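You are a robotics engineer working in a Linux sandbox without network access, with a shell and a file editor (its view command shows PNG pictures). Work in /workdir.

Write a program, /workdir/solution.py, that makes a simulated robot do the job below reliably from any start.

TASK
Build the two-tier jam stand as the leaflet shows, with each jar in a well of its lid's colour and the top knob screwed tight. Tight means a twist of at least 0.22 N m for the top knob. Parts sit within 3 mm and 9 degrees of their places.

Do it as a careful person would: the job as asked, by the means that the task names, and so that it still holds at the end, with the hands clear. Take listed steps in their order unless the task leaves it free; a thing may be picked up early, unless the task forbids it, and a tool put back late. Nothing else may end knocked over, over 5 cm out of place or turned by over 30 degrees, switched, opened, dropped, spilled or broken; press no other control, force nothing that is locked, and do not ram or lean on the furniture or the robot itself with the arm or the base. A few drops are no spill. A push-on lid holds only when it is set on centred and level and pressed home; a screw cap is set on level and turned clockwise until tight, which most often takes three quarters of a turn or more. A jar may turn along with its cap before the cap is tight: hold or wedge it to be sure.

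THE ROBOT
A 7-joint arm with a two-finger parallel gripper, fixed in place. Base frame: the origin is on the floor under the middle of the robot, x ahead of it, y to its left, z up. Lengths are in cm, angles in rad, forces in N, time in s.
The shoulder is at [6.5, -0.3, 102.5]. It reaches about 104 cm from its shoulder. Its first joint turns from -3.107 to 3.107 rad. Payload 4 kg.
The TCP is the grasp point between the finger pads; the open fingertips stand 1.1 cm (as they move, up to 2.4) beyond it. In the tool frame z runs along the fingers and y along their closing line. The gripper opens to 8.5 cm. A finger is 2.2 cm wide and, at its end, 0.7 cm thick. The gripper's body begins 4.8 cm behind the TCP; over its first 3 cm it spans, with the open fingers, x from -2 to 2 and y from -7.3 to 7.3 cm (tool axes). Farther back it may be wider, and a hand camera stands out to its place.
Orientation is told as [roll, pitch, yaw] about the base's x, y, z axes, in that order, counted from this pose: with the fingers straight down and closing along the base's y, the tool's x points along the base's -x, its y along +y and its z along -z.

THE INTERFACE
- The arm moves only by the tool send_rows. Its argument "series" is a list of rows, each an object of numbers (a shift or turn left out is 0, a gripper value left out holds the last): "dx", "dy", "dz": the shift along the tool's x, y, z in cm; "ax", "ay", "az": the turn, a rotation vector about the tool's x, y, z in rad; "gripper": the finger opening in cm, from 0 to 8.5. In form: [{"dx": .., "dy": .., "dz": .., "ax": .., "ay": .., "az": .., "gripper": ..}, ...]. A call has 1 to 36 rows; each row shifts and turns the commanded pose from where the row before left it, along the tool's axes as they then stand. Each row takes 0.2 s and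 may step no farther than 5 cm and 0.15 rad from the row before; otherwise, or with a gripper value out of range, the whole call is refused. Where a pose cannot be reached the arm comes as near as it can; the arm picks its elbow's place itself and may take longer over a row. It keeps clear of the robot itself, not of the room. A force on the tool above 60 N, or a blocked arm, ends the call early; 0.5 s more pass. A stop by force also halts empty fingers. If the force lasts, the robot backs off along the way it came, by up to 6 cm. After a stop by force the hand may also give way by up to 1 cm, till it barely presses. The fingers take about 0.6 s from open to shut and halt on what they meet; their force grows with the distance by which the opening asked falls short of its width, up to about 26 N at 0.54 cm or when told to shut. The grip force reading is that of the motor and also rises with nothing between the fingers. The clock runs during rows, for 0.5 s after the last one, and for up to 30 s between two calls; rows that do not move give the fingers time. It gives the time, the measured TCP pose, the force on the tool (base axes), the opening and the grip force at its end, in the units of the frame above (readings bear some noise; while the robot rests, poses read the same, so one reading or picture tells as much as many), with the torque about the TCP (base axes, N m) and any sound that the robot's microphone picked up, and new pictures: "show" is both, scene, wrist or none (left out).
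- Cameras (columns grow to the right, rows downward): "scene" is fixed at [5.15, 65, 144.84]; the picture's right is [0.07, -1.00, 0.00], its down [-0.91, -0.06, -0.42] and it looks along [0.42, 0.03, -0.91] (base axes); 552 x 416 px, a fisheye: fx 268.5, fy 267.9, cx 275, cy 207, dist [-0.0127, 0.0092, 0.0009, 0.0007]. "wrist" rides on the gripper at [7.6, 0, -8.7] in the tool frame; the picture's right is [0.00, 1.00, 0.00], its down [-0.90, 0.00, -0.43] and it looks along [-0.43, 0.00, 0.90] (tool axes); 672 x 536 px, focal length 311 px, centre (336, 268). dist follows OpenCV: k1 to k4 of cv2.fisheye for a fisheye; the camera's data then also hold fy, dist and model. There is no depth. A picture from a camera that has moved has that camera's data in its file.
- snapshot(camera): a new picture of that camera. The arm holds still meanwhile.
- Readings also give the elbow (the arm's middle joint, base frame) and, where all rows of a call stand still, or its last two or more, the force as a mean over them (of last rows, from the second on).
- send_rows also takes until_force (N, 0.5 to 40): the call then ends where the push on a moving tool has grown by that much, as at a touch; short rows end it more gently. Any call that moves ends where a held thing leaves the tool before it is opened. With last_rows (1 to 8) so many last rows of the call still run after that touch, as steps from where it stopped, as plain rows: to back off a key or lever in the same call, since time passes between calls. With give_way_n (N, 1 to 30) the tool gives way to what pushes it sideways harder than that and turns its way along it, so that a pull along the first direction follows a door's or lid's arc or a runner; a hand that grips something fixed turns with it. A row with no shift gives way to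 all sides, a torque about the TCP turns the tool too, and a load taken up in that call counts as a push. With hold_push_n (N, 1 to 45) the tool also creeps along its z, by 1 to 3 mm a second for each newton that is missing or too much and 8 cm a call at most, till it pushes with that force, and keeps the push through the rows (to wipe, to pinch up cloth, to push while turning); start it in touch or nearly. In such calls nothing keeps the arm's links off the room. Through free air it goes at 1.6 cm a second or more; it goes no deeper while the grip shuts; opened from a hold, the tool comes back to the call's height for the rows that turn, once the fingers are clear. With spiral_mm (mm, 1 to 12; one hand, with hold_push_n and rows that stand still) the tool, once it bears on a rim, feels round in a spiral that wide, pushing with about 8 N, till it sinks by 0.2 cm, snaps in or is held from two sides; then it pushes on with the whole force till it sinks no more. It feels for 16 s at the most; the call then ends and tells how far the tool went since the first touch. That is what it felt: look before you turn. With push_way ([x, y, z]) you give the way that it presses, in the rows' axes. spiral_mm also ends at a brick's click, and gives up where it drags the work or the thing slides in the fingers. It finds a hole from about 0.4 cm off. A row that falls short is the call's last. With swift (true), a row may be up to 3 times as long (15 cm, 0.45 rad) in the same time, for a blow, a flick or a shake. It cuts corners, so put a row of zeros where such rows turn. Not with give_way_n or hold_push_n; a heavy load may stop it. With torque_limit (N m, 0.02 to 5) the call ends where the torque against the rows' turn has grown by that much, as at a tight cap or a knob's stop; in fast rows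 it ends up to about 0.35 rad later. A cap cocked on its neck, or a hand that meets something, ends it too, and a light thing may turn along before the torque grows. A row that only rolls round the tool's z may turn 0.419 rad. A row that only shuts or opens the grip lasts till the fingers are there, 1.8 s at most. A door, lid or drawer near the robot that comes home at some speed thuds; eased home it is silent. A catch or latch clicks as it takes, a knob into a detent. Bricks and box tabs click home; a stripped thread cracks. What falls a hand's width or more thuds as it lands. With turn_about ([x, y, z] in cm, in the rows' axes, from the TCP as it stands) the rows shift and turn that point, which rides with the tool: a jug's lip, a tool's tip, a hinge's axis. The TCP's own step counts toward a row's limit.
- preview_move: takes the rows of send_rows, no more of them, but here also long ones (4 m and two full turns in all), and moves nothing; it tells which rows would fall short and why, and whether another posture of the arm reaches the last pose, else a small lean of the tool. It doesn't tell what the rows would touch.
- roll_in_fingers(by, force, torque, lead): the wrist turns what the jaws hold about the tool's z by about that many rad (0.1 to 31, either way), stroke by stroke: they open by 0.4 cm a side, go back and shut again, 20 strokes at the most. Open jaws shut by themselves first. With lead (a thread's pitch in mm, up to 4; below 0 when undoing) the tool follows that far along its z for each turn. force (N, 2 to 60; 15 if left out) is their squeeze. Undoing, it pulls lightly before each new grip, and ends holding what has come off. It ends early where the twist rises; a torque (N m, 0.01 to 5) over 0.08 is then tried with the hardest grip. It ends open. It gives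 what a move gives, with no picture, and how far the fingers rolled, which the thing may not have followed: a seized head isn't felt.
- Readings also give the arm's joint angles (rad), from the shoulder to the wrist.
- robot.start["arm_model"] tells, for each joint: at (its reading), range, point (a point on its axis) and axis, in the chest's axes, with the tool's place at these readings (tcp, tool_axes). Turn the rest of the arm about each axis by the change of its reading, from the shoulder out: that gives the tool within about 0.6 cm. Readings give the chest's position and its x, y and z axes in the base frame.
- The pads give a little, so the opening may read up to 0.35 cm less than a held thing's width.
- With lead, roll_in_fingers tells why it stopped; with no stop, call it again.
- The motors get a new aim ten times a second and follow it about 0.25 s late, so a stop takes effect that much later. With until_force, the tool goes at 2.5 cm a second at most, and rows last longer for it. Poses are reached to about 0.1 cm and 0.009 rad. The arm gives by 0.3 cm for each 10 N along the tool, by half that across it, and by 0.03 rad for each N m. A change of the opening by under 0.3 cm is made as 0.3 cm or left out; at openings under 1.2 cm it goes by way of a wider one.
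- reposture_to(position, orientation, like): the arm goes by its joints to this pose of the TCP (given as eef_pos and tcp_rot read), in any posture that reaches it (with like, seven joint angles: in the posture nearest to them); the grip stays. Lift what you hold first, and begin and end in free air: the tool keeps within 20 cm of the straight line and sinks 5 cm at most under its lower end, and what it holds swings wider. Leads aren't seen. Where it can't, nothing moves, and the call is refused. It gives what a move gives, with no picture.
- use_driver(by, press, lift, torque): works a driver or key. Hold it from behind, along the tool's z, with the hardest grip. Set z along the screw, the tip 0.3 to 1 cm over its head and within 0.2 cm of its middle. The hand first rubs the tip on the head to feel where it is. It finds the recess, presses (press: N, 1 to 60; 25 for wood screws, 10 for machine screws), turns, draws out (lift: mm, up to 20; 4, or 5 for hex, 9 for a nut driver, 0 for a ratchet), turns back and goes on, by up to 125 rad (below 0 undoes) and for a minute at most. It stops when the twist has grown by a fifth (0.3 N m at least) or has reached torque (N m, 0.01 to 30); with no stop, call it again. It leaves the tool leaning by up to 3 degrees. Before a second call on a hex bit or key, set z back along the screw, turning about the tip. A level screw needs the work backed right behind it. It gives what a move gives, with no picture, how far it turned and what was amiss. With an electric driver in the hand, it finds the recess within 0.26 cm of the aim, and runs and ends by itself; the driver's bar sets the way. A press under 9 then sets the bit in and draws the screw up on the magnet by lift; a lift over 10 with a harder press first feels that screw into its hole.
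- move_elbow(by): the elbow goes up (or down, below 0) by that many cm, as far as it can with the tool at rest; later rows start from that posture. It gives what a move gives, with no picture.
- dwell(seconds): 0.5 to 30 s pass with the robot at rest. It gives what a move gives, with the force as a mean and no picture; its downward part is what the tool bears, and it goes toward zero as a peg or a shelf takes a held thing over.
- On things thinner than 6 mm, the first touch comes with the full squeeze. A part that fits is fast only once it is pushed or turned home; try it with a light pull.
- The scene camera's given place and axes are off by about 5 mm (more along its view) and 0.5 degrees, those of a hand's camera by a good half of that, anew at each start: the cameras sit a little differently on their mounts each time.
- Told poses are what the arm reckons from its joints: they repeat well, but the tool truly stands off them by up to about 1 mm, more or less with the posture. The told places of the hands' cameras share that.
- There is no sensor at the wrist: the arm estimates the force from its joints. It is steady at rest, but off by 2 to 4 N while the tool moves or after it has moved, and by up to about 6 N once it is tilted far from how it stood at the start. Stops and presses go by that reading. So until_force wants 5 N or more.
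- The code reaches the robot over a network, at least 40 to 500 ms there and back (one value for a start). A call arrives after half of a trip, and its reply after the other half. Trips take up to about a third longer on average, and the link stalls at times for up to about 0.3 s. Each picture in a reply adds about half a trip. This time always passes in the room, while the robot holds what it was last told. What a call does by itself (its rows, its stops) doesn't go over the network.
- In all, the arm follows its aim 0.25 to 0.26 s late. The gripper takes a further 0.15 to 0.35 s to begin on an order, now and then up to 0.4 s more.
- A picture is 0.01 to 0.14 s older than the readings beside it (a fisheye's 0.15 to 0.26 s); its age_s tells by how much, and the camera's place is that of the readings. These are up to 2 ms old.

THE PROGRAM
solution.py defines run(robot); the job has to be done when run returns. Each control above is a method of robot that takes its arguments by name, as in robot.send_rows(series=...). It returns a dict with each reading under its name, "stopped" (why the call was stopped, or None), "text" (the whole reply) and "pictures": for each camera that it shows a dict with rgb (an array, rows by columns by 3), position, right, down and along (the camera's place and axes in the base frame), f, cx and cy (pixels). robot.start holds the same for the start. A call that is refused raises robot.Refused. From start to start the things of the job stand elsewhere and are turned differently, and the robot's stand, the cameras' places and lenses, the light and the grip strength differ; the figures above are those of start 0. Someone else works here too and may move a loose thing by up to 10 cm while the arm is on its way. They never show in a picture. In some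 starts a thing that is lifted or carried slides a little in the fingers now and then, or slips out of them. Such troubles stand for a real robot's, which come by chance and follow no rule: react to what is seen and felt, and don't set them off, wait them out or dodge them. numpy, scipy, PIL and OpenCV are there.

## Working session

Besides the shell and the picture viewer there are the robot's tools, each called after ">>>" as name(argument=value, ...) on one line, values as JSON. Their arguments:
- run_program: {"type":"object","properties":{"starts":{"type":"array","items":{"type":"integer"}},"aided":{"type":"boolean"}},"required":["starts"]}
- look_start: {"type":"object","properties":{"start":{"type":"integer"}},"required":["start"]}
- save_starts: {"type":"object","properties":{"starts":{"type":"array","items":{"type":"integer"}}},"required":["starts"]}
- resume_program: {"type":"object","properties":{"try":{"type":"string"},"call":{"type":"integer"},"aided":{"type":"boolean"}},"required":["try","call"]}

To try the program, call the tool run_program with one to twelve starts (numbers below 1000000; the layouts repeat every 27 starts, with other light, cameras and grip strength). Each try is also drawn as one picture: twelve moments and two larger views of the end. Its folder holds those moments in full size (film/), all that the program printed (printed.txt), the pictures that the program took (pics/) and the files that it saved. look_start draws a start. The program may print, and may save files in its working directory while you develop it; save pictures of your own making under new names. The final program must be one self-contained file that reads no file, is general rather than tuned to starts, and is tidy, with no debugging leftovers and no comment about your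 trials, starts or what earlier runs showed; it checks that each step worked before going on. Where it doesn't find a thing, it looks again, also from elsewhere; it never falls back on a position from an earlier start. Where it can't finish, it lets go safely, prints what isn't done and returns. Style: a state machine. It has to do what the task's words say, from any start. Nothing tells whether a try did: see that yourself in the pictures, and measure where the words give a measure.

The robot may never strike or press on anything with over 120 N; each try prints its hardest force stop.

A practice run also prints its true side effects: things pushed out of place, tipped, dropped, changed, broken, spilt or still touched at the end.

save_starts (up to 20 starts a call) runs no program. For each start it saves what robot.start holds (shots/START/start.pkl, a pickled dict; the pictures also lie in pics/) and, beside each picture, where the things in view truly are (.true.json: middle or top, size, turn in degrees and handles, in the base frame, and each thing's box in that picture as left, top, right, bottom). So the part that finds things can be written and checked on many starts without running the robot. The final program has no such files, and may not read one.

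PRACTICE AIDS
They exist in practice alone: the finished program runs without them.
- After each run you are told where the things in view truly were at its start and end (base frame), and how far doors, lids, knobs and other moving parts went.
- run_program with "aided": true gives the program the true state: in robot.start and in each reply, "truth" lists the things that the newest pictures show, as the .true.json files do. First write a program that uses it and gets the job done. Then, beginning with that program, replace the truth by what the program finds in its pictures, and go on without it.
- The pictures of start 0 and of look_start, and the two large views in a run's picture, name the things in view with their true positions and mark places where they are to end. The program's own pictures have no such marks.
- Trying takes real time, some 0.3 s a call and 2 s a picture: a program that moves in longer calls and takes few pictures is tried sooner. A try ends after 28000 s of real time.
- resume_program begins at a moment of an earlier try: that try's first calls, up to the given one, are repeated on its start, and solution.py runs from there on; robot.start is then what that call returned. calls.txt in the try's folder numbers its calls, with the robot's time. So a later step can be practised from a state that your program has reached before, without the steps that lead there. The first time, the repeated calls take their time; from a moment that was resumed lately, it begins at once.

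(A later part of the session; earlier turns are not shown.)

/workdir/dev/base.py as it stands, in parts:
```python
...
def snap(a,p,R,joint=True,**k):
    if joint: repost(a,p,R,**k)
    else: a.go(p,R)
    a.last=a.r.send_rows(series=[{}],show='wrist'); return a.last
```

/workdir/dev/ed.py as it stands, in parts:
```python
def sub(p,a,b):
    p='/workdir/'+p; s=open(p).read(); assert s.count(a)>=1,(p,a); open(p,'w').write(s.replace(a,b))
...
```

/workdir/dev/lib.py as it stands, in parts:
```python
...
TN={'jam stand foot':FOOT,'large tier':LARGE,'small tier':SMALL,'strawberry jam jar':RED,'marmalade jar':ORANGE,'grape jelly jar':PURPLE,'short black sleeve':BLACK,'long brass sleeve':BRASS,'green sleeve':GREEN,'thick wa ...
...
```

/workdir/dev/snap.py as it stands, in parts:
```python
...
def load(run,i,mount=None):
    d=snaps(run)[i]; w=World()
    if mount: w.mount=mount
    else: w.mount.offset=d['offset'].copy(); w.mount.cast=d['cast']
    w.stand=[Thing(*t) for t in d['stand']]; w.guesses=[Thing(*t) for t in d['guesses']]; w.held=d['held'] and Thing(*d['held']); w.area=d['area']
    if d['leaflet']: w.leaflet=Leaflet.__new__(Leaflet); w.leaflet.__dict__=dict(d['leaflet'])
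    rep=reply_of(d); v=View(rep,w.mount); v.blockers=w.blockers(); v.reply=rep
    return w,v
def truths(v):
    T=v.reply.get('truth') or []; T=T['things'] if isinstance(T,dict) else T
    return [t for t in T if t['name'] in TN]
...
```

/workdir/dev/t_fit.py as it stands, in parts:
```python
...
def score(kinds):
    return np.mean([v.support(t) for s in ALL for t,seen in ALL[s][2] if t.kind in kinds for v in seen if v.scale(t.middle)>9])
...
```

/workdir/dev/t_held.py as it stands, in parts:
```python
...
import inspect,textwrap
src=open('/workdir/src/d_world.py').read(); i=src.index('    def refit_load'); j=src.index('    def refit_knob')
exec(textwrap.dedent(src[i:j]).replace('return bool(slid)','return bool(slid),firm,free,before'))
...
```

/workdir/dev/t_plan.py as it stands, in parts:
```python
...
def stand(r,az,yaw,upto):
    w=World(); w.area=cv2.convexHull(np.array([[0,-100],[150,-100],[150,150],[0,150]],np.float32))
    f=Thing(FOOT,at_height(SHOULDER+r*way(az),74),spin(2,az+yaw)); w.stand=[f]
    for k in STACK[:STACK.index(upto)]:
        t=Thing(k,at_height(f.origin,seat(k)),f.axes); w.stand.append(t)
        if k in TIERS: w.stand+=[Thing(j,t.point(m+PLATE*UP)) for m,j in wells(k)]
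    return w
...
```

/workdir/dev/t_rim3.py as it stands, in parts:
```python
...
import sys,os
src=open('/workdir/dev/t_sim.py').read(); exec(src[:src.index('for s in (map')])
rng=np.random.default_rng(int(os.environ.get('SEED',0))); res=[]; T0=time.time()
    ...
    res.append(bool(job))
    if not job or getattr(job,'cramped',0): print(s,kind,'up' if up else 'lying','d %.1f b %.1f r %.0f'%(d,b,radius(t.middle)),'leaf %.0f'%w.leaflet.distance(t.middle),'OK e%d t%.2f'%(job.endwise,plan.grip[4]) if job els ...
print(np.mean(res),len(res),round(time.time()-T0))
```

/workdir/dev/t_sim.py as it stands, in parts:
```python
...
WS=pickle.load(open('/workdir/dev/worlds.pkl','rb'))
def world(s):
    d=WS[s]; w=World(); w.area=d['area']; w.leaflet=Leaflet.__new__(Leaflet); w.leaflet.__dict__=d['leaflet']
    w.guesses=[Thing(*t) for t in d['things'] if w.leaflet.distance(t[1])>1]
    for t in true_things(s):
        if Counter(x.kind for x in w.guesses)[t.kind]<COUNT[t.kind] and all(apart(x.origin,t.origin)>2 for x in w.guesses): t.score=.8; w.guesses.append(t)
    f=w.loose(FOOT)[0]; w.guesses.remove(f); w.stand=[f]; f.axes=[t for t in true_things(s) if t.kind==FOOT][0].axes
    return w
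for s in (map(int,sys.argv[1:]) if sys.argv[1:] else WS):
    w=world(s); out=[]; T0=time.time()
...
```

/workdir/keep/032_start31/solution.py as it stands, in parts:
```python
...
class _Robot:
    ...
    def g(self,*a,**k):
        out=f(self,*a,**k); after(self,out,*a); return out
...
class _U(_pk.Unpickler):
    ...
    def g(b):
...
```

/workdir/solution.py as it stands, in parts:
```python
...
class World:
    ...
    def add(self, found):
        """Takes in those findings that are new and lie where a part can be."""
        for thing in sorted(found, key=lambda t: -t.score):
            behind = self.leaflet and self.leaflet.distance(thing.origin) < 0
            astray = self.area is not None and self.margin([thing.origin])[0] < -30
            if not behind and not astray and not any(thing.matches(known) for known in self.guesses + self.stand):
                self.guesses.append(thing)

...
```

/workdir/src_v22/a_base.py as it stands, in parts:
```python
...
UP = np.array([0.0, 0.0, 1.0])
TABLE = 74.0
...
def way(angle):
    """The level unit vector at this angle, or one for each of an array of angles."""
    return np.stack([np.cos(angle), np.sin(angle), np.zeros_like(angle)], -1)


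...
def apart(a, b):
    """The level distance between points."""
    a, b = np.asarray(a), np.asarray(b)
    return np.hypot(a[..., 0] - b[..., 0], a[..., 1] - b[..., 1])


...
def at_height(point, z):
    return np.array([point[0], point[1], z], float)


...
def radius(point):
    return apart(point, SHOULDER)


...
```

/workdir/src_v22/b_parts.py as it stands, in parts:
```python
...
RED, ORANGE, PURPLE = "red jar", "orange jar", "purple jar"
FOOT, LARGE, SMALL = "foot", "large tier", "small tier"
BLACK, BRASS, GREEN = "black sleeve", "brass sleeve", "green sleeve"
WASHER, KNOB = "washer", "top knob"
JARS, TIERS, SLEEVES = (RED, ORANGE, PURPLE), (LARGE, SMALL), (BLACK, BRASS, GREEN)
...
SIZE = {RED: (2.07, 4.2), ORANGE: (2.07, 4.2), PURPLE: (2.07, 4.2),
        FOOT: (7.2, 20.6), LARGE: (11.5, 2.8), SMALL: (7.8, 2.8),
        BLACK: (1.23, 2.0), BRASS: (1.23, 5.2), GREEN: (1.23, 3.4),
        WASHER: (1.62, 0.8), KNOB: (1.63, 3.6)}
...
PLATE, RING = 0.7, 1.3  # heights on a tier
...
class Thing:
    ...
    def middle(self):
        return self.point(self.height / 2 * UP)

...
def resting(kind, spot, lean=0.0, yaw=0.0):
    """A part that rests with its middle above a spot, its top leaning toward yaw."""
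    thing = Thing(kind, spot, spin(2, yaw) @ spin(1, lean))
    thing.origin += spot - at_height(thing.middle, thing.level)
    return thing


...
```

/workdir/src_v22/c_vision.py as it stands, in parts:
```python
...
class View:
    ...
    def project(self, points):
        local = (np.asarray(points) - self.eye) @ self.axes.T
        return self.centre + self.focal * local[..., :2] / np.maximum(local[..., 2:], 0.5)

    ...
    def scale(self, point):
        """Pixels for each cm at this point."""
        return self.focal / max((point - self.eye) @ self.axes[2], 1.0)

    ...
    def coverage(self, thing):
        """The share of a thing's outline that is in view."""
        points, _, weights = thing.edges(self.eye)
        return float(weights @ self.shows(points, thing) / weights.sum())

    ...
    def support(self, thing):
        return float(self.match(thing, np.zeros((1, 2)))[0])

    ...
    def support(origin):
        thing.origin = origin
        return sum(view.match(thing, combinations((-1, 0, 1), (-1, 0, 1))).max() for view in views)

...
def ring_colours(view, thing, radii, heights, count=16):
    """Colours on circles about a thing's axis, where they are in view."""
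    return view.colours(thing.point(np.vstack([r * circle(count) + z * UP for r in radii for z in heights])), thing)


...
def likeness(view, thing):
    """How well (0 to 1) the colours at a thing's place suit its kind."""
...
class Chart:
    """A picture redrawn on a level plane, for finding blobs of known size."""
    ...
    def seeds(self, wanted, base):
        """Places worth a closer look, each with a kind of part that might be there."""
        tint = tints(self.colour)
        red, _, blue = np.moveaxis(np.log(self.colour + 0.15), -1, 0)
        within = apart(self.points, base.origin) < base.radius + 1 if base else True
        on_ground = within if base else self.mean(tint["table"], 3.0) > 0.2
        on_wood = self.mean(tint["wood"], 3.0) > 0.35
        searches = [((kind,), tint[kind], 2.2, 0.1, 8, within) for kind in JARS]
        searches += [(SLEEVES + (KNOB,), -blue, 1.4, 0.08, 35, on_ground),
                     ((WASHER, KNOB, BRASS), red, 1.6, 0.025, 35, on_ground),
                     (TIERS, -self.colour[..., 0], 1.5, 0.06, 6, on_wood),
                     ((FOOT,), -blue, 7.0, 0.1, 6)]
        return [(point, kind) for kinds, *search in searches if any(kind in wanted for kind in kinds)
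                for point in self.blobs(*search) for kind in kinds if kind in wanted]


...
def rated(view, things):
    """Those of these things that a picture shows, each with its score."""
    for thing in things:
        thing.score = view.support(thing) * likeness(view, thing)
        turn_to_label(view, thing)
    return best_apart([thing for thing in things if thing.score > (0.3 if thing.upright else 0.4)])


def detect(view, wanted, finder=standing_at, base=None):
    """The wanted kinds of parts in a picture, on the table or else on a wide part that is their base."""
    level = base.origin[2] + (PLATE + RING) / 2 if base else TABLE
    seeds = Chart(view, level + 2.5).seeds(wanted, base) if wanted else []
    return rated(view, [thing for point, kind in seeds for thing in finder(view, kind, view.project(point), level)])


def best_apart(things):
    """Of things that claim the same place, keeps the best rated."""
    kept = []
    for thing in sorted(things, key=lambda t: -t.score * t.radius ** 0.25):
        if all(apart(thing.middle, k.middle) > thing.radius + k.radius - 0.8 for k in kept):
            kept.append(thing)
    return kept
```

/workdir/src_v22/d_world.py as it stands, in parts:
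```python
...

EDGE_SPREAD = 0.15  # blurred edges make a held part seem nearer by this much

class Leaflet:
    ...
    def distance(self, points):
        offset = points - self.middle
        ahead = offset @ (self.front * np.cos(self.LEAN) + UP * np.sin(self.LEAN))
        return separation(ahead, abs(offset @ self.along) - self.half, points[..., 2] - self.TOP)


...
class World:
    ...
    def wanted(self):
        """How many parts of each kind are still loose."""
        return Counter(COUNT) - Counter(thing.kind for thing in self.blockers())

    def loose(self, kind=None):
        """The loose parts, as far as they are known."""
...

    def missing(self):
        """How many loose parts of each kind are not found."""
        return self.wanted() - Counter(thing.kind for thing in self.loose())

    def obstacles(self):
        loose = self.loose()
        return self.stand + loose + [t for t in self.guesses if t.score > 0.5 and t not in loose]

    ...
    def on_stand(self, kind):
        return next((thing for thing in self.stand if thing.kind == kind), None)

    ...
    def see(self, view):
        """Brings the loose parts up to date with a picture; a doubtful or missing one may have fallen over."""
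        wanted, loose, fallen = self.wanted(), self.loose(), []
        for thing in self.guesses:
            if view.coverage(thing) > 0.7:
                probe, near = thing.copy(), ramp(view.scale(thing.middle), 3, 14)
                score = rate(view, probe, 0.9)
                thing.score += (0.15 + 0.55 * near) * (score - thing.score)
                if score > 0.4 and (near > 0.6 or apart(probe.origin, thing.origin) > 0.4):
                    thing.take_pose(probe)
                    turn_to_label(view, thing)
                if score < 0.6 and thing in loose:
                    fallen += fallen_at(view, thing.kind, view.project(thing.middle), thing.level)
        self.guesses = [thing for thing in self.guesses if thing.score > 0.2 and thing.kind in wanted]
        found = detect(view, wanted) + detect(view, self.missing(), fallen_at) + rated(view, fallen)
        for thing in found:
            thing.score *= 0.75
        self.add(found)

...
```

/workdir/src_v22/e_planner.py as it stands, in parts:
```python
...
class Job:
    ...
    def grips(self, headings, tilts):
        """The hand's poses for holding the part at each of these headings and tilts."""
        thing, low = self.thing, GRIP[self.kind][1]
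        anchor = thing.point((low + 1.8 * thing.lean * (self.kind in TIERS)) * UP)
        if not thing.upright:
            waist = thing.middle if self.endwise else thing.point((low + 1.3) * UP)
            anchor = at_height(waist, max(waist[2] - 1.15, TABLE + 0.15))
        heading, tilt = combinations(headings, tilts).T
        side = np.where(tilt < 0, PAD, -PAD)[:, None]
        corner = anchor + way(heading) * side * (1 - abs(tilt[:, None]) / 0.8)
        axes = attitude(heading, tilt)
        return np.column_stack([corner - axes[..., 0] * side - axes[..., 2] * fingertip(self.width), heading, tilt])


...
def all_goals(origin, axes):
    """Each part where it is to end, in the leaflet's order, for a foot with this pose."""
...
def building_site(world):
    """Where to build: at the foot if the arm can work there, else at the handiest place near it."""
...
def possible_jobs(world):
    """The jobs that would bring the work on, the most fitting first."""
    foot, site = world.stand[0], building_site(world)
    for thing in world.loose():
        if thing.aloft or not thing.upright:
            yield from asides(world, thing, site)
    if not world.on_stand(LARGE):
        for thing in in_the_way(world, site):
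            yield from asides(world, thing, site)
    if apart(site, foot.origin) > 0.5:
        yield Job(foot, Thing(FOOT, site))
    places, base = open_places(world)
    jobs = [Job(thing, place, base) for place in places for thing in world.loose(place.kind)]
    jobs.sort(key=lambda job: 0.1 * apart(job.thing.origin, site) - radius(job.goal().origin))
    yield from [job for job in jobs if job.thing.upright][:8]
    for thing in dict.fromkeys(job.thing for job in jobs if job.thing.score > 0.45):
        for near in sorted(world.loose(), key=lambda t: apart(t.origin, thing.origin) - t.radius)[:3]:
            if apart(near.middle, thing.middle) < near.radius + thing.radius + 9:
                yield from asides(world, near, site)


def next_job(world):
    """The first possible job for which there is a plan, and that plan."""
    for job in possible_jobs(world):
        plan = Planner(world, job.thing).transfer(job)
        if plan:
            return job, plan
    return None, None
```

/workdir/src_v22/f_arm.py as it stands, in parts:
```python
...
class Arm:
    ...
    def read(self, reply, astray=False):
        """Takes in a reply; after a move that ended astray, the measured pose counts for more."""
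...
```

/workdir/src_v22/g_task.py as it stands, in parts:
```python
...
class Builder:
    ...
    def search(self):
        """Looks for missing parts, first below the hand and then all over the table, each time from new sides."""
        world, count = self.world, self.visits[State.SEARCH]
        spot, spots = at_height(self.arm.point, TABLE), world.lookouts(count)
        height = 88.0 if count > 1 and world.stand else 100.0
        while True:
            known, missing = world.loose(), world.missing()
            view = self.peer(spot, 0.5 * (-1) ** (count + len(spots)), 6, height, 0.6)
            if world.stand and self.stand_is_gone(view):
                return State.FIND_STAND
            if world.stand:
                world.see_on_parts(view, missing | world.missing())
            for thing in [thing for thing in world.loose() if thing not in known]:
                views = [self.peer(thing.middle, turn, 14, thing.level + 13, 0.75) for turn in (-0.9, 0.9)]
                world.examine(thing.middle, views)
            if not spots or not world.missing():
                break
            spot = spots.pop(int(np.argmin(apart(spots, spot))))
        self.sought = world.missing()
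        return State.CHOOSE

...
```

```bash
cd /workdir && cat > dev/t_onp.py <<'E'
import sys; A=sys.argv[1:]; sys.argv=['x']
exec(open('/workdir/dev/snap.py').read())
kind=globals()[A[1]]
for i in map(int,A[2:]):
    w,v=load(A[0],i); T=[t for t in truths(v) if TN[t['name']]==kind]
    if not T: continue
    c=np.array(T[0]['centre']); print(i,c,T[0].get('tilt'),'scale %.1f'%v.scale(c))
    for base in [t for t in w.obstacles() if t.radius>5 and apart(t.origin,c)<t.radius]:
        level=base.origin[2]+(PLATE+RING)/2
        print('  ',base.kind,'cov %.2f'%v.coverage(base),'seeds',[round(float(apart(p,c)),1) for p,k in Chart(v,level+2.5).seeds([kind],base)])
        for f in (standing_at,fallen_at):
            for t in f(v,kind,v.project(c),level):
                print('    ',f.__name__,(t.middle-c).round(1),'lean %.1f'%t.lean,'sup %.2f like %.2f cov %.2f'%(v.support(t),likeness(v,t),v.coverage(t)),'score %.2f'%t.score,[round(float(x.score),2) for x in rated(v,[t])])
E
python dev/t_onp.py 032_start39 BLACK 31 32 33 58 60 61 62 63 64
```

```text
31 [53.8 56.2 75.9] 90 scale 8.5
   large tier cov 1.00 seeds [6.7, 12.5, 16.3, 16.0, 17.5, 13.1, 7.7, 0.9, 6.2, 6.0, 4.0, 11.3, 3.1, 8.6, 14.6, 8.3, 12.3, 13.0, 6.1, 12.3]
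32 [53.8 56.2 75.9] 90 scale 8.4
   large tier cov 1.00 seeds [7.9, 12.3, 15.8, 17.5, 7.2, 16.7, 0.9, 12.7, 13.9, 1.9, 6.1, 12.4, 15.0, 8.1, 14.9, 11.5, 7.1, 9.5, 4.2, 12.9]
     fallen_at [ 0.2 -0.1  0.3] lean 1.6 sup 0.65 like 1.00 cov 1.00 score 0.00 [0.65]
     fallen_at [ 0.2 -0.   0.3] lean 1.6 sup 0.64 like 1.00 cov 1.00 score 0.00 [0.64]
     fallen_at [ 0.1 -0.1  0.3] lean 1.6 sup 0.54 like 1.00 cov 1.00 score 0.00 [0.54]
     fallen_at [0.2 0.  0.3] lean 1.6 sup 0.51 like 1.00 cov 1.00 score 0.00 [0.51]
33 [53.8 56.2 75.9] 90 scale 8.4
   large tier cov 1.00 seeds [7.6, 11.3, 14.4, 6.0, 2.8, 16.6, 16.8, 13.7, 2.4, 6.7, 15.1, 12.1, 15.6, 7.5, 11.4, 8.6, 10.3, 2.3, 2.8]
     fallen_at [-0.1 -0.5  0.3] lean 1.6 sup 0.61 like 1.00 cov 1.00 score 0.00 [0.61]
     fallen_at [ 0.  -0.5  0.3] lean 1.6 sup 0.61 like 1.00 cov 1.00 score 0.00 [0.61]
     fallen_at [-0.1 -0.4  0.3] lean 1.6 sup 0.58 like 1.00 cov 1.00 score 0.00 [0.58]
     fallen_at [-0.1 -0.6  0.3] lean 1.6 sup 0.55 like 1.00 cov 1.00 score 0.00 [0.55]
58 [53.8 56.2 75.9] 90 scale 11.5
   large tier cov 0.25 seeds [11.9, 12.5, 18.0, 4.3, 8.1]
     standing_at [ 0.  -0.5  0.1] lean 0.0 sup 0.51 like 0.32 cov 0.49 score 0.00 []
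60 [53.8 56.2 75.9] 90 scale 11.9
   large tier cov 0.76 seeds [6.7, 7.1, 2.8, 15.6, 15.4, 12.5, 10.7, 6.3, 8.6, 13.5, 2.1, 4.7, 14.6, 2.3, 13.3, 4.9]
     standing_at [-0.1 -0.3  0.1] lean 0.0 sup 0.41 like 0.16 cov 1.00 score 0.00 []
     fallen_at [-0.3 -0.5  0.3] lean 1.6 sup 0.64 like 1.00 cov 1.00 score 0.00 [0.64]
     fallen_at [-0.2 -0.3  0.3] lean 1.6 sup 0.71 like 1.00 cov 1.00 score 0.00 [0.71]
     fallen_at [-0.2 -0.6  0.3] lean 1.6 sup 0.55 like 1.00 cov 1.00 score 0.00 [0.55]
     fallen_at [-0.1 -0.5  0.3] lean 1.6 sup 0.51 like 1.00 cov 1.00 score 0.00 [0.51]
61 [53.8 56.2 75.9] 90 scale 12.6
   large tier cov 0.93 seeds [5.5, 1.8, 14.5, 11.9, 16.0, 15.5, 11.6, 7.4, 6.9, 5.4, 14.1, 10.6, 7.6, 11.8, 10.1, 5.3, 10.8, 7.7, 4.0]
     standing_at [-0.1  0.   0.1] lean 0.0 sup 0.48 like 0.09 cov 1.00 score 0.00 []
     fallen_at [-0.2  0.1  0.3] lean 1.6 sup 0.69 like 1.00 cov 1.00 score 0.00 [0.69]
     fallen_at [-0.2  0.1  0.3] lean 1.6 sup 0.69 like 1.00 cov 1.00 score 0.00 [0.69]
     fallen_at [-0.4  0.1  0.3] lean 1.6 sup 0.57 like 0.33 cov 1.00 score 0.00 []
     fallen_at [-0.2  0.2  0.3] lean 1.6 sup 0.47 like 0.64 cov 1.00 score 0.00 []
62 [53.8 56.2 75.9] 90 scale 13.7
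   large tier cov 0.63 seeds [1.5, 8.6, 13.5, 18.2, 17.1, 8.2, 13.5, 6.7, 12.0, 6.0, 10.9]
63 [53.8 56.2 75.9] 90 scale 13.6
   large tier cov 0.89 seeds [8.7, 2.1, 14.6, 5.6, 11.6, 17.4, 17.0, 10.2, 14.7, 15.7, 12.9, 8.5, 4.2, 1.6]
     standing_at [ 0.1 -0.1  0.1] lean 0.0 sup 0.38 like 0.33 cov 0.91 score 0.00 []
64 [53.8 56.2 75.9] 90 scale 13.0
   large tier cov 1.00 seeds [7.6, 11.4, 14.8, 6.2, 16.4, 16.9, 2.0, 9.8, 13.0, 1.8, 12.0, 8.0, 14.8, 15.2, 6.4, 3.4, 11.3]
     fallen_at [ 0.1 -0.3  0.3] lean 1.6 sup 0.55 like 1.00 cov 1.00 score 0.00 [0.55]
     fallen_at [ 0.1 -0.3  0.3] lean 1.6 sup 0.53 like 1.00 cov 1.00 score 0.00 [0.53]
     fallen_at [-0.  -0.2  0.3] lean 1.6 sup 0.57 like 1.00 cov 1.00 score 0.00 [0.57]
     fallen_at [ 0.2 -0.2  0.3] lean 1.6 sup 0.49 like 1.00 cov 1.00 score 0.00 [0.49]
```

```bash
cd /workdir && grep -E "JOB|missing|thing " runs/032_start39/log.txt | tail -14 | cut -c1-150; cat > /tmp/t.py <<'E'
import sys; sys.argv=['x']
exec(open('/workdir/dev/snap.py').read())
c=np.array([53.8,56.2,75.9])
for i in (31,32,58,61,62,63):
    w,v=load('032_start39',i)
    t=resting(BLACK,at_height(c,74.7),np.pi/2,0.3)
    top = ring_colours(v, t, [0.55 * t.radius], 2 * np.array([0.1, 0.5, 0.9]))
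    print(i,np.median(top,0).round(2),v.wood.round(2),dict(w.missing()),[(g.middle.round(1),round(float(g.score),2)) for g in w.guesses if g.kind==BLACK])
E
python /tmp/t.py; sed -n 18,72p src/c_vision.py
```

```text
    thing n/a score 0.21
    missing {} FALLEN []
  JOB black sleeve   from[59.3, 10.4, 74.0] lean 0.0>0.0 score 0.36 to[59.3, 30.7, 76.0] grip h-1.33 t0.93 cpu 1.0
    thing n/a score 0.00
    missing {'black sleeve': 1} FALLEN []
    REFUSED reposture_to it found no way there; nothing moved
    missing {'black sleeve': 1} FALLEN []
    REFUSED reposture_to it found no way there; nothing moved
    missing {} FALLEN []
  JOB black sleeve   from[59.4, 10.2, 74.0] lean 0.0>0.0 score 0.35 to[59.3, 30.7, 76.0] grip h-1.33 t0.93 cpu 1.2
    thing n/a score 0.00
    missing {} FALLEN []
  JOB black sleeve   from[59.4, 10.2, 74.0] lean 0.0>0.0 score 0.37 to[59.3, 30.7, 76.0] grip h-1.33 t0.93 cpu 1.5
    thing n/a score 0.00
31 [0.13 0.09 0.06] [1.2  0.86 0.45] {'black sleeve': 1} [(array([40.3, 59.3, 75. ]), 0.22), (array([41.3, 61.7, 75. ]), 0.39)]
32 [0.32 0.3  0.28] [1.21 0.88 0.48] {'black sleeve': 1} [(array([41.3, 61.7, 75. ]), 0.31)]
58 [0.14 0.09 0.08] [1.12 0.79 0.41] {'black sleeve': 1} [(array([53.8, 55.7, 76.2]), 0.63), (array([53.5, 55.1, 76. ]), 0.35)]
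61 [0.19 0.16 0.14] [1.22 0.88 0.46] {'black sleeve': 1} [(array([53.7, 55.6, 76.2]), 0.57), (array([53.5, 55.1, 76. ]), 0.32), (array([51.6, -0.3, 75. ]), 0.26)]
62 [0.28 0.23 0.22] [1.32 0.98 0.59] {'black sleeve': 1} [(array([53.7, 55.6, 76.2]), 0.45), (array([53.5, 55.1, 76. ]), 0.27), (array([51.6, -0.3, 75. ]), 0.26), (array([53.6, 56.3, 76.2]), 0.69)]
63 [0.33 0.32 0.32] [1.29 0.92 0.47] {'black sleeve': 1} [(array([53.7, 55.6, 76.2]), 0.45), (array([53.5, 55.1, 76. ]), 0.27), (array([51.6, -0.3, 75. ]), 0.26), (array([53.6, 56.3, 76.2]), 0.69), (array([42.4, 61.3, 75. ]), 0.24)]
class Mount:
    """What is learnt about the hand camera: its offset from the told pose, and its colour cast."""

    def __init__(self):
        self.offset = np.zeros(6)
        self.cast = np.array([1.04, 1.0, 0.9], np.float32)

    def learn_cast(self, views):
        grey = np.vstack([view.grey_pixels(view.rgb / self.cast) for view in views])
        if len(grey) > 1000:
            cast = np.median(grey, 0) * self.cast
            self.cast = cast / cast.mean()
        for view in views:
            view.update()


class View:
    """A picture of the hand camera with its geometry, colours and edges."""

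    def __init__(self, reply, mount):
        picture = reply["pictures"]["wrist"]
        self.mount = mount
        self.blockers = []
        self.tcp, self.tool = tool_pose(reply)
        self.opening = float(reply["grip_width"])
        self.told_eye = np.array(picture["position"], float)
        self.told_axes = np.array([picture["right"], picture["down"], picture["along"]], float)
        self.focal, self.centre = picture["f"], np.array([picture["cx"], picture["cy"]], float)
        self.rgb = blur(np.asarray(picture["rgb"], np.float32), 0.8)
        gain = 1 / (blur(self.rgb.mean(2), 4) + 20)[..., None]
        self.gx = cv2.Sobel(self.rgb, cv2.CV_32F, 1, 0, scale=1 / 8) * gain
        self.gy = cv2.Sobel(self.rgb, cv2.CV_32F, 0, 1, scale=1 / 8) * gain
        xx, yy, xy = (self.gx ** 2).sum(2), (self.gy ** 2).sum(2), (self.gx * self.gy).sum(2)
        self.grain = np.dstack([xx - yy, 2 * xy]) / (xx + yy + 0.1 ** 2)[..., None]
        self.update()

    def update(self):
        """Takes over the mount's calibration."""
        self.eye = self.told_eye + self.mount.offset[:3] @ self.told_axes
        self.axes = rot(self.mount.offset[3:]).T @ self.told_axes
        hidden = np.zeros(self.rgb.shape[:2], np.uint8)
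        for corners in hand_hulls(self.opening):
            uv = self.project(self.tcp + corners @ self.tool.T)
            cv2.fillConvexPoly(hidden, cv2.convexHull(np.round(uv).astype(np.int32)), 1)
        hidden[[0, -1]] = hidden[:, [0, -1]] = 1
        margin = 9 if self.mount.offset.any() else 25
        self.clear = (1 - cv2.dilate(hidden, np.ones((margin, margin), np.uint8))).astype(np.float32)
        balanced = self.rgb / self.mount.cast
        grey = self.grey_pixels(balanced)
        self.colour = balanced / (float(np.median(grey.mean(1))) if len(grey) > 300 else 140.0)
        pixels = self.colour[::4, ::4][self.clear[::4, ::4] > 0]
        self.wood = np.median(np.vstack([pixels[(tints(pixels)["wood"] > 0.9) & (pixels[:, 0] > 0.8)], np.ones(3)]), 0)

    def grey_pixels(self, image):
        pixels = image[::4, ::4][self.clear[::4, ::4] > 0]
```

```bash
cd /workdir && cat > /tmp/e3.py <<'E'
exec(open('/workdir/dev/ed.py').read())
P='src/e_planner.py'; W='src/d_world.py'; V='src/c_vision.py'; G='src/g_task.py'
sub(V,'''    """Of things that claim the same place, keeps the best rated."""
    kept = []
    for thing in sorted(things, key=lambda t: -t.score * t.radius ** 0.25):
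        if all(apart(thing.middle, k.middle) > thing.radius + k.radius - 0.8 for k in kept):
''','''    """Of things that claim the same place, keeps the best rated; a small and a wide one may rest on each other."""
    kept = []
    for thing in sorted(things, key=lambda t: -t.score * t.radius ** 0.25):
        rivals = [k for k in kept if k.aloft == thing.aloft or (k.radius > 5) == (thing.radius > 5)]
        if all(apart(thing.middle, k.middle) > thing.radius + k.radius - 0.8 for k in rivals):
''')
sub(V,'''                     ((WASHER, KNOB, BRASS), red, 1.6, 0.025, 35, on_ground),
''','''                     (SLEEVES + (KNOB,) if base else (), -red, 1.4, 0.08, 10, within),
                     ((WASHER, KNOB, BRASS), red, 1.6, 0.025, 35, on_ground),
''')
sub(W,'''    def missing(self):
        """How many loose parts of each kind are not found."""
        return self.wanted() - Counter(thing.kind for thing in self.loose())
''','''    def missing(self, score=0.0):
        """How many loose parts of each kind are not found, or not with this score."""
        return self.wanted() - Counter(thing.kind for thing in self.loose() if thing.score > score)
''')
sub(W,'detect(view, self.missing(), fallen_at)','detect(view, self.missing(SURE), fallen_at)')
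sub(W,'''EDGE_SPREAD = 0.15''','''SURE = 0.42  # a finding with a lower score may be a shadow
EDGE_SPREAD = 0.15''')
sub(G,'known, missing = world.loose(), world.missing()','known, missing = world.loose(), world.missing(SURE)')
sub(G,'missing | world.missing())','missing | world.missing(SURE))')
sub(G,'if not spots or not world.missing():','if not spots or not world.missing(SURE):')
sub(P,'if job.thing.score > 0.45','if job.thing.score > SURE')
sub(P,'''            anchor = at_height(waist, max(waist[2] - 1.15, TABLE + 0.15))
''','''            anchor = at_height(waist, max(waist[2] - 1.15, TABLE + 0.15))
        if thing.aloft and thing.radius < 5:  # it may lie in a well
            anchor[2] = max(anchor[2], thing.level + min(0.85, thing.height / 2))
''')
E
python /tmp/e3.py; ./build.sh; cat > dev/t_onp2.py <<'E'
# share of random parts on wide parts for which there is a plan
import sys,os
src=open('/workdir/dev/t_sim.py').read(); exec(src[:src.index('for s in (map')])
rng=np.random.default_rng(int(os.environ.get('SEED',0))); res={}; T0=time.time()
C=[(BLACK,LARGE),(BLACK,SMALL),(BLACK,FOOT),(BRASS,SMALL),(BRASS,LARGE),(RED,LARGE),(RED,SMALL),(PURPLE,SMALL)]
for n in range(int(sys.argv[1])):
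    s=list(WS)[n%len(WS)]; w=world(s); site=building_site(w); goals=all_goals(site,w.stand[0].axes)
    kind,bk=C[n%len(C)]
    idx=int(rng.choice([i for i,g in enumerate(goals) if g.kind==kind]))
    w.stand=goals[:idx]; r=SIZE[kind][0]
    w.guesses=[g for g in w.loose() if g.kind in TIERS and apart(g.origin,site)>13+g.radius]
    base=w.on_stand(bk) or next(iter(w.loose(bk)),None)
    if not base: continue
    up=rng.random()<.3
    for _ in range(50):
        p=base.origin+rng.uniform(1.8+r,base.radius-1)*way(rng.uniform(0,6.28))
        if all(apart(p,j.origin)>2.1+r for j in w.stand if j.kind in JARS and j.origin[2]>base.origin[2]): break
    else: continue
    t=resting(kind,p+UP*(1.2 if bk==FOOT else rng.choice([PLATE,RING])),0 if up else np.pi/2,rng.random()*6.28); t.score=.8
    w.guesses.append(t)
    t0=time.time(); job,plan=next_job(w); ok=bool(job) and job.thing is t
    res.setdefault((kind,bk),[]).append(int(ok))
    if not ok: print(s,kind,bk,'up' if up else 'lying','d %.1f r %.0f lev %.1f'%(apart(p,base.origin),radius(t.middle),t.level-base.origin[2]),'leaf %.0f'%w.leaflet.distance(t.middle),job and job.kind,'%.0fs'%(time.time()-t0),flush=True)
print(res,round(time.time()-T0))
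E
timeout 550 python dev/t_onp2.py 80
```

```text
2402 solution.py
10 brass sleeve large tier lying d 3.5 r 48 lev 1.3 leaf 35 None 1s
20 brass sleeve large tier lying d 4.1 r 56 lev 0.7 leaf 20 small tier 1s
2 brass sleeve large tier lying d 4.1 r 60 lev 0.7 leaf 22 None 1s
7 red jar large tier lying d 3.9 r 62 lev 0.7 leaf 30 None 1s
10 brass sleeve large tier lying d 4.1 r 42 lev 1.3 leaf 40 None 1s
2 black sleeve large tier lying d 3.6 r 86 lev 1.3 leaf 33 None 1s
7 black sleeve small tier lying d 3.3 r 86 lev 1.3 leaf 16 None 1s
20 brass sleeve large tier lying d 4.3 r 50 lev 0.7 leaf 26 None 1s
2 black sleeve large tier lying d 10.1 r 98 lev 1.3 leaf 38 large tier 21s
20 brass sleeve large tier up d 10.4 r 58 lev 0.7 leaf 20 small tier 4s
15 black sleeve foot lying d 3.2 r 67 lev 1.2 leaf 13 None 1s
2 brass sleeve large tier lying d 4.5 r 65 lev 1.3 leaf 15 None 1s
{('black sleeve', 'large tier'): [1, 1, 1, 1, 1, 0, 1, 1, 0, 1], ('black sleeve', 'small tier'): [1, 1, 1, 1, 1, 0, 1, 1, 1, 1], ('black sleeve', 'foot'): [1, 1, 1, 1, 1, 1, 1, 1, 1, 0], ('brass sleeve', 'small tier'): [1, 1, 1, 1, 1, 1, 1, 1, 1, 1], ('brass sleeve', 'large tier'): [1, 0, 0, 0, 0, 0, 1, 1, 0, 0], ('red jar', 'large tier'): [1, 1, 1, 0, 1, 1, 1, 1, 1, 1], ('purple jar', 'small tier'): [1, 1, 1, 1, 1, 1, 1, 1, 1, 1], ('red jar', 'small tier'): [1, 1, 1, 1, 1, 1]} 89
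```

```bash
cd /workdir && cat > /tmp/sl.py <<'E'
import glob,re,numpy as np
N=0;G=0
for f in sorted(glob.glob('keep/0*/log.txt')):
    L=open(f).read().split('\n'); site=None; G+=sum('gripped' in l for l in L)
    for i,l in enumerate(L):
        if 'JOB' in l:
            job=l.split('from')[0].split('JOB')[1].strip(); src=eval(re.search(r'from(\[.*?\])',l)[1])
            if 'ASIDE' not in l and 'jar' not in l: site=eval(re.search(r'to(\[.*?\])',l)[1])
        if l.startswith('CARRY'): t0=float(re.search(r' t([\d.]+)',l)[1])
        if 'left the tool' in l and 'INJECTED' not in l and not any('INJECTED' in x for x in L[max(0,i-3):i]):
            pos=eval(re.search(r'pos(\[.*?\])',l)[1]); t=float(re.search(r' t([\d.]+)',l)[1]); N+=1
            nxt=next((x for x in L[i:] if 'JOB' in x and job.split(' ASIDE')[0].strip() in x),'')
            m=re.search(r'from(\[.*?\]) lean ([\d.]+)',nxt); p=eval(m[1]) if m else None
            print(f[5:16].replace('start',''),job[:14],'dt %.0f'%(t-t0),'z %.0f'%pos[2],'dsite %.0f'%(np.hypot(pos[0]-site[0],pos[1]-site[1]) if site else -1),'->',p and 'd %.0f moved %.0f z %.0f lean %s'%(np.hypot(p[0]-site[0],p[1]-site[1]) if site else -1,np.hypot(p[0]-pos[0],p[1]-pos[1]),p[2],m[2]))
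print(N,G)
E
python /tmp/sl.py
```

```text
014_0/ foot ASIDE dt 11 z 97 dsite 10 -> None
015_3/ orange jar dt 2 z 85 dsite 39 -> None
025_3/ black sleeve dt 2 z 82 dsite 11 -> d 12 moved 7 z 75 lean 1.6
025_4/ orange jar dt 2 z 82 dsite 55 -> d 55 moved 1 z 74 lean 0.0
025_5/ small tier dt 2 z 87 dsite 34 -> d 34 moved 1 z 74 lean 0.0
026_11 washer dt 4 z 78 dsite 22 -> d 25 moved 3 z 74 lean 0.0
026_13 large tier dt 3 z 84 dsite 24 -> d 26 moved 4 z 74 lean 0.0
026_13 orange jar dt 4 z 87 dsite 18 -> d 23 moved 5 z 74 lean 0.0
028_12 red jar dt 2 z 85 dsite 22 -> d 21 moved 1 z 74 lean 0.0
028_12 washer dt 4 z 78 dsite 22 -> d 27 moved 7 z 74 lean 0.0
029_28 large tier dt 2 z 84 dsite 37 -> d 37 moved 1 z 74 lean 0.0
029_28 small tier dt 5 z 87 dsite 24 -> d 24 moved 2 z 74 lean 0.0
030_28 orange jar dt 5 z 88 dsite 17 -> d 21 moved 4 z 74 lean 0.0
030_52 red jar dt 2 z 86 dsite 22 -> d 22 moved 2 z 74 lean 0.0
030_54 purple jar dt 2 z 83 dsite 37 -> d 38 moved 1 z 74 lean 0.0
030_54 green sleeve dt 4 z 79 dsite 29 -> d 36 moved 7 z 74 lean 0.0
030_57 red jar dt 2 z 83 dsite 40 -> d 39 moved 1 z 74 lean 0.0
030_62 red jar dt 2 z 86 dsite 46 -> d 47 moved 2 z 74 lean 0.0
030_62 top knob dt 3 z 80 dsite 23 -> d 27 moved 4 z 76 lean 1.6
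031_60 green sleeve dt 4 z 85 dsite 18 -> d 18 moved 0 z 74 lean 0.0
031_64 large tier dt 2 z 86 dsite 29 -> d 30 moved 1 z 74 lean 0.0
031_64 red jar dt 2 z 84 dsite 20 -> d 21 moved 1 z 74 lean 0.0
031_74 red jar dt 2 z 84 dsite 16 -> d 16 moved 0 z 74 lean 0.0
031_74 orange jar dt 2 z 84 dsite 40 -> d 41 moved 15 z 74 lean 0.0
031_76 red jar dt 4 z 85 dsite 17 -> d 38 moved 52 z 74 lean 0.0
032_39 black sleeve dt 4 z 82 dsite 25 -> d 21 moved 45 z 74 lean 0.0
032_63 red jar dt 2 z 88 dsite 43 -> d 45 moved 1 z 74 lean 0.0
032_76 orange jar ASI dt 160 z 81 dsite 16 -> d 12 moved 4 z 76 lean 1.6
28 1187
```

```bash
cd /workdir && grep -n -A22 "JOB red jar ASIDE  from\[23.9, 56.9" runs/032_start63/log.txt | cut -c1-170 | grep -v "stand "; echo; grep -n -A14 "JOB orange jar ASIDE  from\[36.6" runs/032_start76/log.txt | cut -c1-200 | grep -v "stand "; echo; grep -n -A26 "CRAMPED" runs/032_start63/log.txt | cut -c1-170 | grep -v "stand "
```

```text
140:  JOB red jar ASIDE  from[23.9, 56.9, 76.1] lean 1.6>0.0 score 0.71 to[22.0, 56.0, 74.0] grip h-0.86 t1.05 cpu 0.7
141-APPROACH #152 t509.3 pose[25.99, 57.53, 81.47, 2.02, 0.3] q[1.0, 0.8, -0.2, 1.4, -0.1, 0.7, 1.0]
142-  pic 42 ODD [('red jar', [25.9, 57.7, 76.1], 90)]
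143-    tier err[0.01, 0.03, -0.0] tilt 0/0.2 dyaw 0.1 sup 0.67 cov 0.65
145-  pic 43 ODD [('red jar', [25.9, 57.7, 76.1], 90)]
146-    tier err[0.1, -0.04, 0.01] tilt 0/0.1 dyaw 0.1 sup 0.67 cov 0.52
148-    thing err[-3.9, -1.7, -0.03] tilt 90/90.0 score 0.00
149-CHOOSE #158 t532.2 pose[20.53, 55.29, 82.58, 0.45, 1.05] q[1.5, 1.0, -0.5, 1.8, 1.8, 1.3, -2.7]
150-  JOB red jar   from[26.1, 57.8, 74.0] lean 0.0>0.0 score 0.41 to[44.6, 50.6, 78.7] grip h0.00 t0.00 cpu 0.2
151-APPROACH #158 t532.2 pose[20.53, 55.29, 82.58, 0.45, 1.05] q[1.5, 1.0, -0.5, 1.8, 1.8, 1.3, -2.7]
152-  pic 44 ODD [('red jar', [25.9, 57.7, 76.1], 90)]
153-    tier err[0.05, 0.14, -0.01] tilt 0/0.5 dyaw -0.1 sup 0.67 cov 0.84
155-    thing err[0.51, 0.46, 0.0] tilt 90/0.0 score 0.41
156-CHOOSE #162 t546.3 pose[26.07, 57.76, 106.01, 1.24, 0.0] q[1.2, 0.8, -0.0, 0.6, 0.0, 1.7, -0.0]
157-  JOB red jar ASIDE  from[24.0, 56.9, 76.1] lean 1.6>1.6 score 0.52 to[23.9, 56.9, 76.1] grip h-0.79 t0.30 cpu 0.8
158-APPROACH #162 t546.3 pose[26.07, 57.76, 106.01, 1.24, 0.0] q[1.2, 0.8, -0.0, 0.6, 0.0, 1.7, -0.0]
159-  pic 45 ODD [('red jar', [25.9, 57.7, 76.1], 90)]
160-    tier err[0.06, 0.07, -0.0] tilt 0/0.5 dyaw -0.4 sup 0.63 cov 0.93
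162-  pic 46 ODD [('red jar', [25.9, 57.7, 76.1], 90)]

220:  JOB orange jar ASIDE  from[36.6, 51.6, 76.1] lean 1.6>0.0 score 0.69 to[18.0, 58.0, 74.0] grip h1.25 t-0.52 cpu 0.8
221-APPROACH #210 t677.6 pose[35.71, 39.06, 87.01, 1.61, 0.75] q[0.4, 0.6, -0.2, 2.2, -1.5, 0.6, 2.5]
222-  pic 50 ODD [('orange jar', [35.2, 53.1, 76.1], 90)]
223-    tier err[-0.02, 0.08, -0.1] tilt 3/2.3 dyaw -0.5 sup 0.66 cov 0.83
225-  pic 51 ODD [('orange jar', [35.2, 53.1, 76.1], 90)]
226-    tier err[0.07, -0.03, -0.07] tilt 3/2.6 dyaw -0.2 sup 0.61 cov 0.56
228-    thing err[0.11, -0.09, -0.03] tilt 90/90.0 score 0.75
229-GRASP #216 t699.1 pose[34.33, 53.89, 82.97, 2.35, -0.52] q[1.4, 1.1, 0.2, 0.8, 0.3, 1.5, 1.0]
230-    #221 send_rows t711.4 pos[34.54, 53.82, 80.89] F[0.5, -1.8, -2.1] M[0.21, 0.03, 0.04] w0.0 q[1.4, 1.1, 0.2, 0.9, 0.3, 1.4, 1.0] stopped in row 7: the held thing left the tool; the commanded po
231-    truth of load err[-0.63, 0.51, 3.44] tilt 90/89.9 load at [36.9, 51.5, 79.5]
232-RECOVER #221 t711.4 pose[34.54, 53.82, 80.89, 2.37, -0.52] q[1.4, 1.1, 0.2, 0.9, 0.3, 1.4, 1.0]
233-SEARCH #224 t720.4 pose[34.53, 53.83, 105.96, 2.37, -0.0] q[1.1, 0.8, -0.1, 0.6, 0.0, 1.7, 1.3]
234-  pic 52 ODD [('orange jar', [36.2, 52.7, 76.1], 90)]

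552:  JOB brass sleeve ASIDE CRAMPEDENDWISE from[48.1, 34.1, 75.2] lean 1.6>1.6 score 0.51 to[54.6, 28.5, 75.2] grip h1.62 t0.60 cpu 1.1
553-APPROACH #474 t1450.1 pose[50.25, 21.79, 86.99, 1.58, 0.75] q[-0.1, 0.7, -0.1, 1.8, -1.0, 0.9, 2.3]
554-  pic 116
555-    tier err[0.09, -0.03, 0.0] tilt 0/0.1 dyaw -0.2 sup 0.60 cov 0.63
557-  pic 117
559-    thing n/a score 0.64
560-GRASP #480 t1468.6 pose[52.53, 33.31, 81.05, 2.33, 0.6] q[0.1, 1.1, -0.4, 1.1, -0.2, 1.2, 2.0]
561-    width 5.19
562-    gripped n/a 22.3
563-CARRY #485 t1479.2 pose[50.85, 35.1, 77.48, 2.34, 0.6] q[0.2, 1.1, -0.4, 1.2, -0.2, 1.1, 2.0]
564-    carried n/a 5.19 [-0.7, 0.2, 0.1]
565-ALIGN #487 t1490.2 pose[53.46, 26.14, 78.15, -0.23, 0.6] q[0.3, 0.9, -0.7, 1.9, -1.5, -1.0, 0.8]
566-  pic 118
567-    load n/a False sup 0.89 cov 0.54 slid 0.17
568-LOWER #489 t1493.3 pose[53.32, 26.16, 78.1, -0.23, 0.6] q[0.3, 0.9, -0.7, 1.9, -1.5, -1.0, 0.8]
569-    lowered n/a above goal 0.07 [-0.6, -1.0, 3.2]
570-RELEASE #491 t1496.6 pose[53.31, 26.17, 76.43, -0.23, 0.6] q[0.3, 1.0, -0.7, 1.9, -1.4, -1.0, 0.8]
571-CHECK #493 t1499.9 pose[53.31, 26.17, 80.52, -0.23, 0.6] q[0.3, 0.9, -0.7, 1.9, -1.5, -1.0, 0.8]
572-  pic 119
573-CHOOSE #494 t1501.0 pose[53.31, 26.17, 80.52, -0.23, 0.6] q[0.3, 0.9, -0.7, 1.9, -1.5, -1.0, 0.8]
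574-  JOB brass sleeve ASIDE  from[54.7, 28.5, 75.2] lean 1.6>0.0 score 0.84 to[54.0, 26.0, 74.0] grip h-2.27 t-0.52 cpu 0.5
575-APPROACH #494 t1501.0 pose[53.31, 26.17, 80.52, -0.23, 0.6] q[0.3, 0.9, -0.7, 1.9, -1.5, -1.0, 0.8]
576-  pic 120
577-    tier err[0.08, 0.03, 0.0] tilt 0/0.1 dyaw -0.3 sup 0.66 cov 0.45
```

```bash
cd /workdir && ./build.sh && awk 'length>120{print FILENAME": "FNR}' solution.py; python - <<'E'
import ast,re
s=open('/workdir/solution.py').read(); t=ast.parse(s)
names=set()
for n in ast.walk(t):
    if isinstance(n,(ast.FunctionDef,ast.ClassDef)): names.add(n.name)
for n in t.body:
    if isinstance(n,ast.Assign):
        for x in ast.walk(n):
            if isinstance(x,ast.Name) and isinstance(x.ctx,ast.Store): names.add(x.id)
print([n for n in names if len(re.findall(r'\b'+n+r'\b',s))<2])
for f in ast.walk(t):
    if isinstance(f,ast.FunctionDef):
        st={x.id for x in ast.walk(f) if isinstance(x,ast.Name) and isinstance(x.ctx,ast.Store)}|{a.arg for a in f.args.args}
        ld={x.id for x in ast.walk(f) if isinstance(x,ast.Name) and isinstance(x.ctx,ast.Load)}
        u=st-ld-{'_','self'}
        if u: print(f.name,u)
E
grep -n -i -E "start [0-9]|trial|earlier|debug|truth|open\(" solution.py; sed -n '142,252p' src/c_vision.py; ./build.sh hook; rm -rf src_v22; cp -r src src_v22
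```

```text
2402 solution.py
solution.py: 1889
['carry', 'survey', 'align', 'release', 'inspect', 'grasp', 'study', 'turn_back', 'give_up', 'recover', 'tighten', 'check', 'choose']
    def across(self, places, normals):
        """The strength of the picture's edges at these places, across these normals."""
        change = sample(self.gx, places) * normals[..., :1] + sample(self.gy, places) * normals[..., 1:]
        return np.linalg.norm(change, axis=-1)

    def measure(self, thing, reach):
        """Finds the picture's edges near a thing's outline.

        Gives the outline's points, their gaps to the edges in pixels, the gaps' gradients
        with respect to a shift of the points, and weights.
        """
        points, uv, normals, weights, _ = self.trace(thing)
        steps = np.arange(-reach - 0.5, reach + 0.6, 0.5)
        strength = self.across(uv[:, None] + steps[:, None] * normals[:, None], normals[:, None])
        left, mid, right = strength[:, :-2], strength[:, 1:-1], strength[:, 2:]
        peaks = (mid >= left) * (mid > right) * np.sqrt(mid) * np.exp(-0.5 * (steps[1:-1] / reach) ** 2)
        pick = np.arange(len(uv)), peaks.argmax(1)
        left, mid, right = left[pick], mid[pick], right[pick]
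        gaps = steps[1:-1][pick[1]] + 0.25 * (right - left) / np.maximum(2 * mid - left - right, 1e-6)
        weights = weights * (peaks[pick] > 0) * ramp(mid, 0.03, 0.14) * (sample(self.clear, uv) > 0.99)
        depth = np.maximum((points - self.eye) @ self.axes[2], 0.5)
        inward = -(normals * (uv - self.centre)).sum(1) / self.focal
        gradients = np.column_stack([normals, inward]) @ self.axes * (self.focal / depth)[:, None]
        keep = weights > 0
        return points[keep], gaps[keep], gradients[keep], weights[keep]


def at_rest(thing):
    """The ways in which a thing at rest may be off: rows of (shift, turn), each one standard deviation."""
    turns = thing.kind in TIERS or thing.lean > 0.3
    return np.diag([2.0, 2.0, 0, 0, 0, 0.3 * turns])


def propped(_):
    """The ways in which a thing may be off that rests on other parts."""
    return np.diag([1.0, 1.0, 0.5, 0.2, 0.2, 0.2])


def in_fingers(view, slid):
    """The ways in which a held thing may be off, if it has slid between the pads or not."""
    shift, turn = (0.4, 0.04) if slid else (0.06, 0.01)
    return lambda _: np.diag([shift, 0.05, shift, 0.003, turn, 0.005]) @ np.kron(np.eye(2), view.tool.T)


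def on_post(_):
    """The ways in which a tier may be off, given its play on the post."""
    return np.diag([0.1, 0.1, 0.03, 0.015, 0.015, 0.03])


def adjust(sightings, freedom=at_rest, mount=None, reaches=(3, 2, 2, 1.5)):
    """Fits things to the pictures that show them; sightings is a list of (thing, views).

    With a mount, the camera's offset is fitted along with them.
    """
    views = {view for _, seen in sightings for view in seen}
    ways = [freedom(thing) for thing, _ in sightings]
    mount_ways = np.diag([0.4] * 3 + [0.008] * 3)
    total = np.zeros(6 * len(sightings) + 6)
    if mount:
        total[-6:] = mount.offset / np.diag(mount_ways)
    for reach in reaches:
        normal, right = np.eye(len(total)), -total
        for i, (thing, seen) in enumerate(sightings):
            slots = np.r_[6 * i:6 * i + 6, -6:0]
            for view in seen:
                points, gaps, gradients, weights = view.measure(thing, reach)
                own = np.hstack([gradients, np.cross(points - thing.middle, gradients)]) @ ways[i].T
                camera = -np.hstack([gradients @ view.told_axes.T,
                                     np.cross(points - view.eye, gradients) @ view.axes.T]) @ mount_ways
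                rows = np.hstack([own, camera * bool(mount)])
                weights = weights / (1 + (gaps / (0.4 * reach)) ** 2) * min(1.0, 60 / max(weights.sum(), 1))
                normal[np.ix_(slots, slots)] += rows.T @ (rows * weights[:, None])
                right[slots] += rows.T @ (gaps * weights)
        change = np.linalg.solve(normal, right)
        total = total + change
        for i, (thing, _) in enumerate(sightings):
            step, middle = change[6 * i:6 * i + 6] @ ways[i], thing.middle
            thing.axes = rot(step[3:]) @ thing.axes
            thing.origin = middle + step[:3] - thing.axes[:, 2] * thing.height / 2
        if mount:
            mount.offset = total[-6:] @ mount_ways
            for view in views:
                view.update()


def shift_to_match(views, thing, offsets):
    """Shifts a thing by that one of these offsets with which it best matches the pictures, and gives the support."""
    def support(origin):
        thing.origin = origin
        return sum(view.match(thing, combinations((-1, 0, 1), (-1, 0, 1))).max() for view in views)

    return float(support(max(thing.origin + offsets, key=support)))


def turn_to_post(views, foot):
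    """Turns the foot so that the upright edges of its square post fit these pictures from the side."""
    yaws, steps, strength = np.arange(180) * np.pi / 360, np.arange(-1.2, 1.2, 0.01), 0.0
    axis = foot.point(np.outer(np.linspace(8, POST_TOP - 0.5, 40), UP))
    for view in views:
        facing, distance = bearing(foot.origin, view.eye), apart(foot.origin, view.eye)
        uv = view.project(axis + steps[:, None, None] * way(facing + np.pi / 2))
        profile = (view.across(uv, unit(uv[-1, 0] - uv[0, 0])) * sample(view.clear, uv)).mean(1)
        profile = distance ** 2 * np.sqrt(blur(profile, 100 / view.scale(axis.mean(0))).ravel())
        corners = wrap(yaws + np.pi / 4 - facing, np.pi / 2)[:, None] + np.pi / 2 * np.arange(-1, 2)
        edges = np.sin(corners) / (0.5 ** 0.5 / POST - np.cos(corners) / distance)
        strength += np.interp(edges + np.linspace(-0.08, 0.08, 17)[:, None, None], steps, profile).sum(2).max(0)
    foot.axes = spin(2, yaws[np.argmax(strength)])


# ---------------------------------------------------------------- colours and detection

2527 solution.py
```

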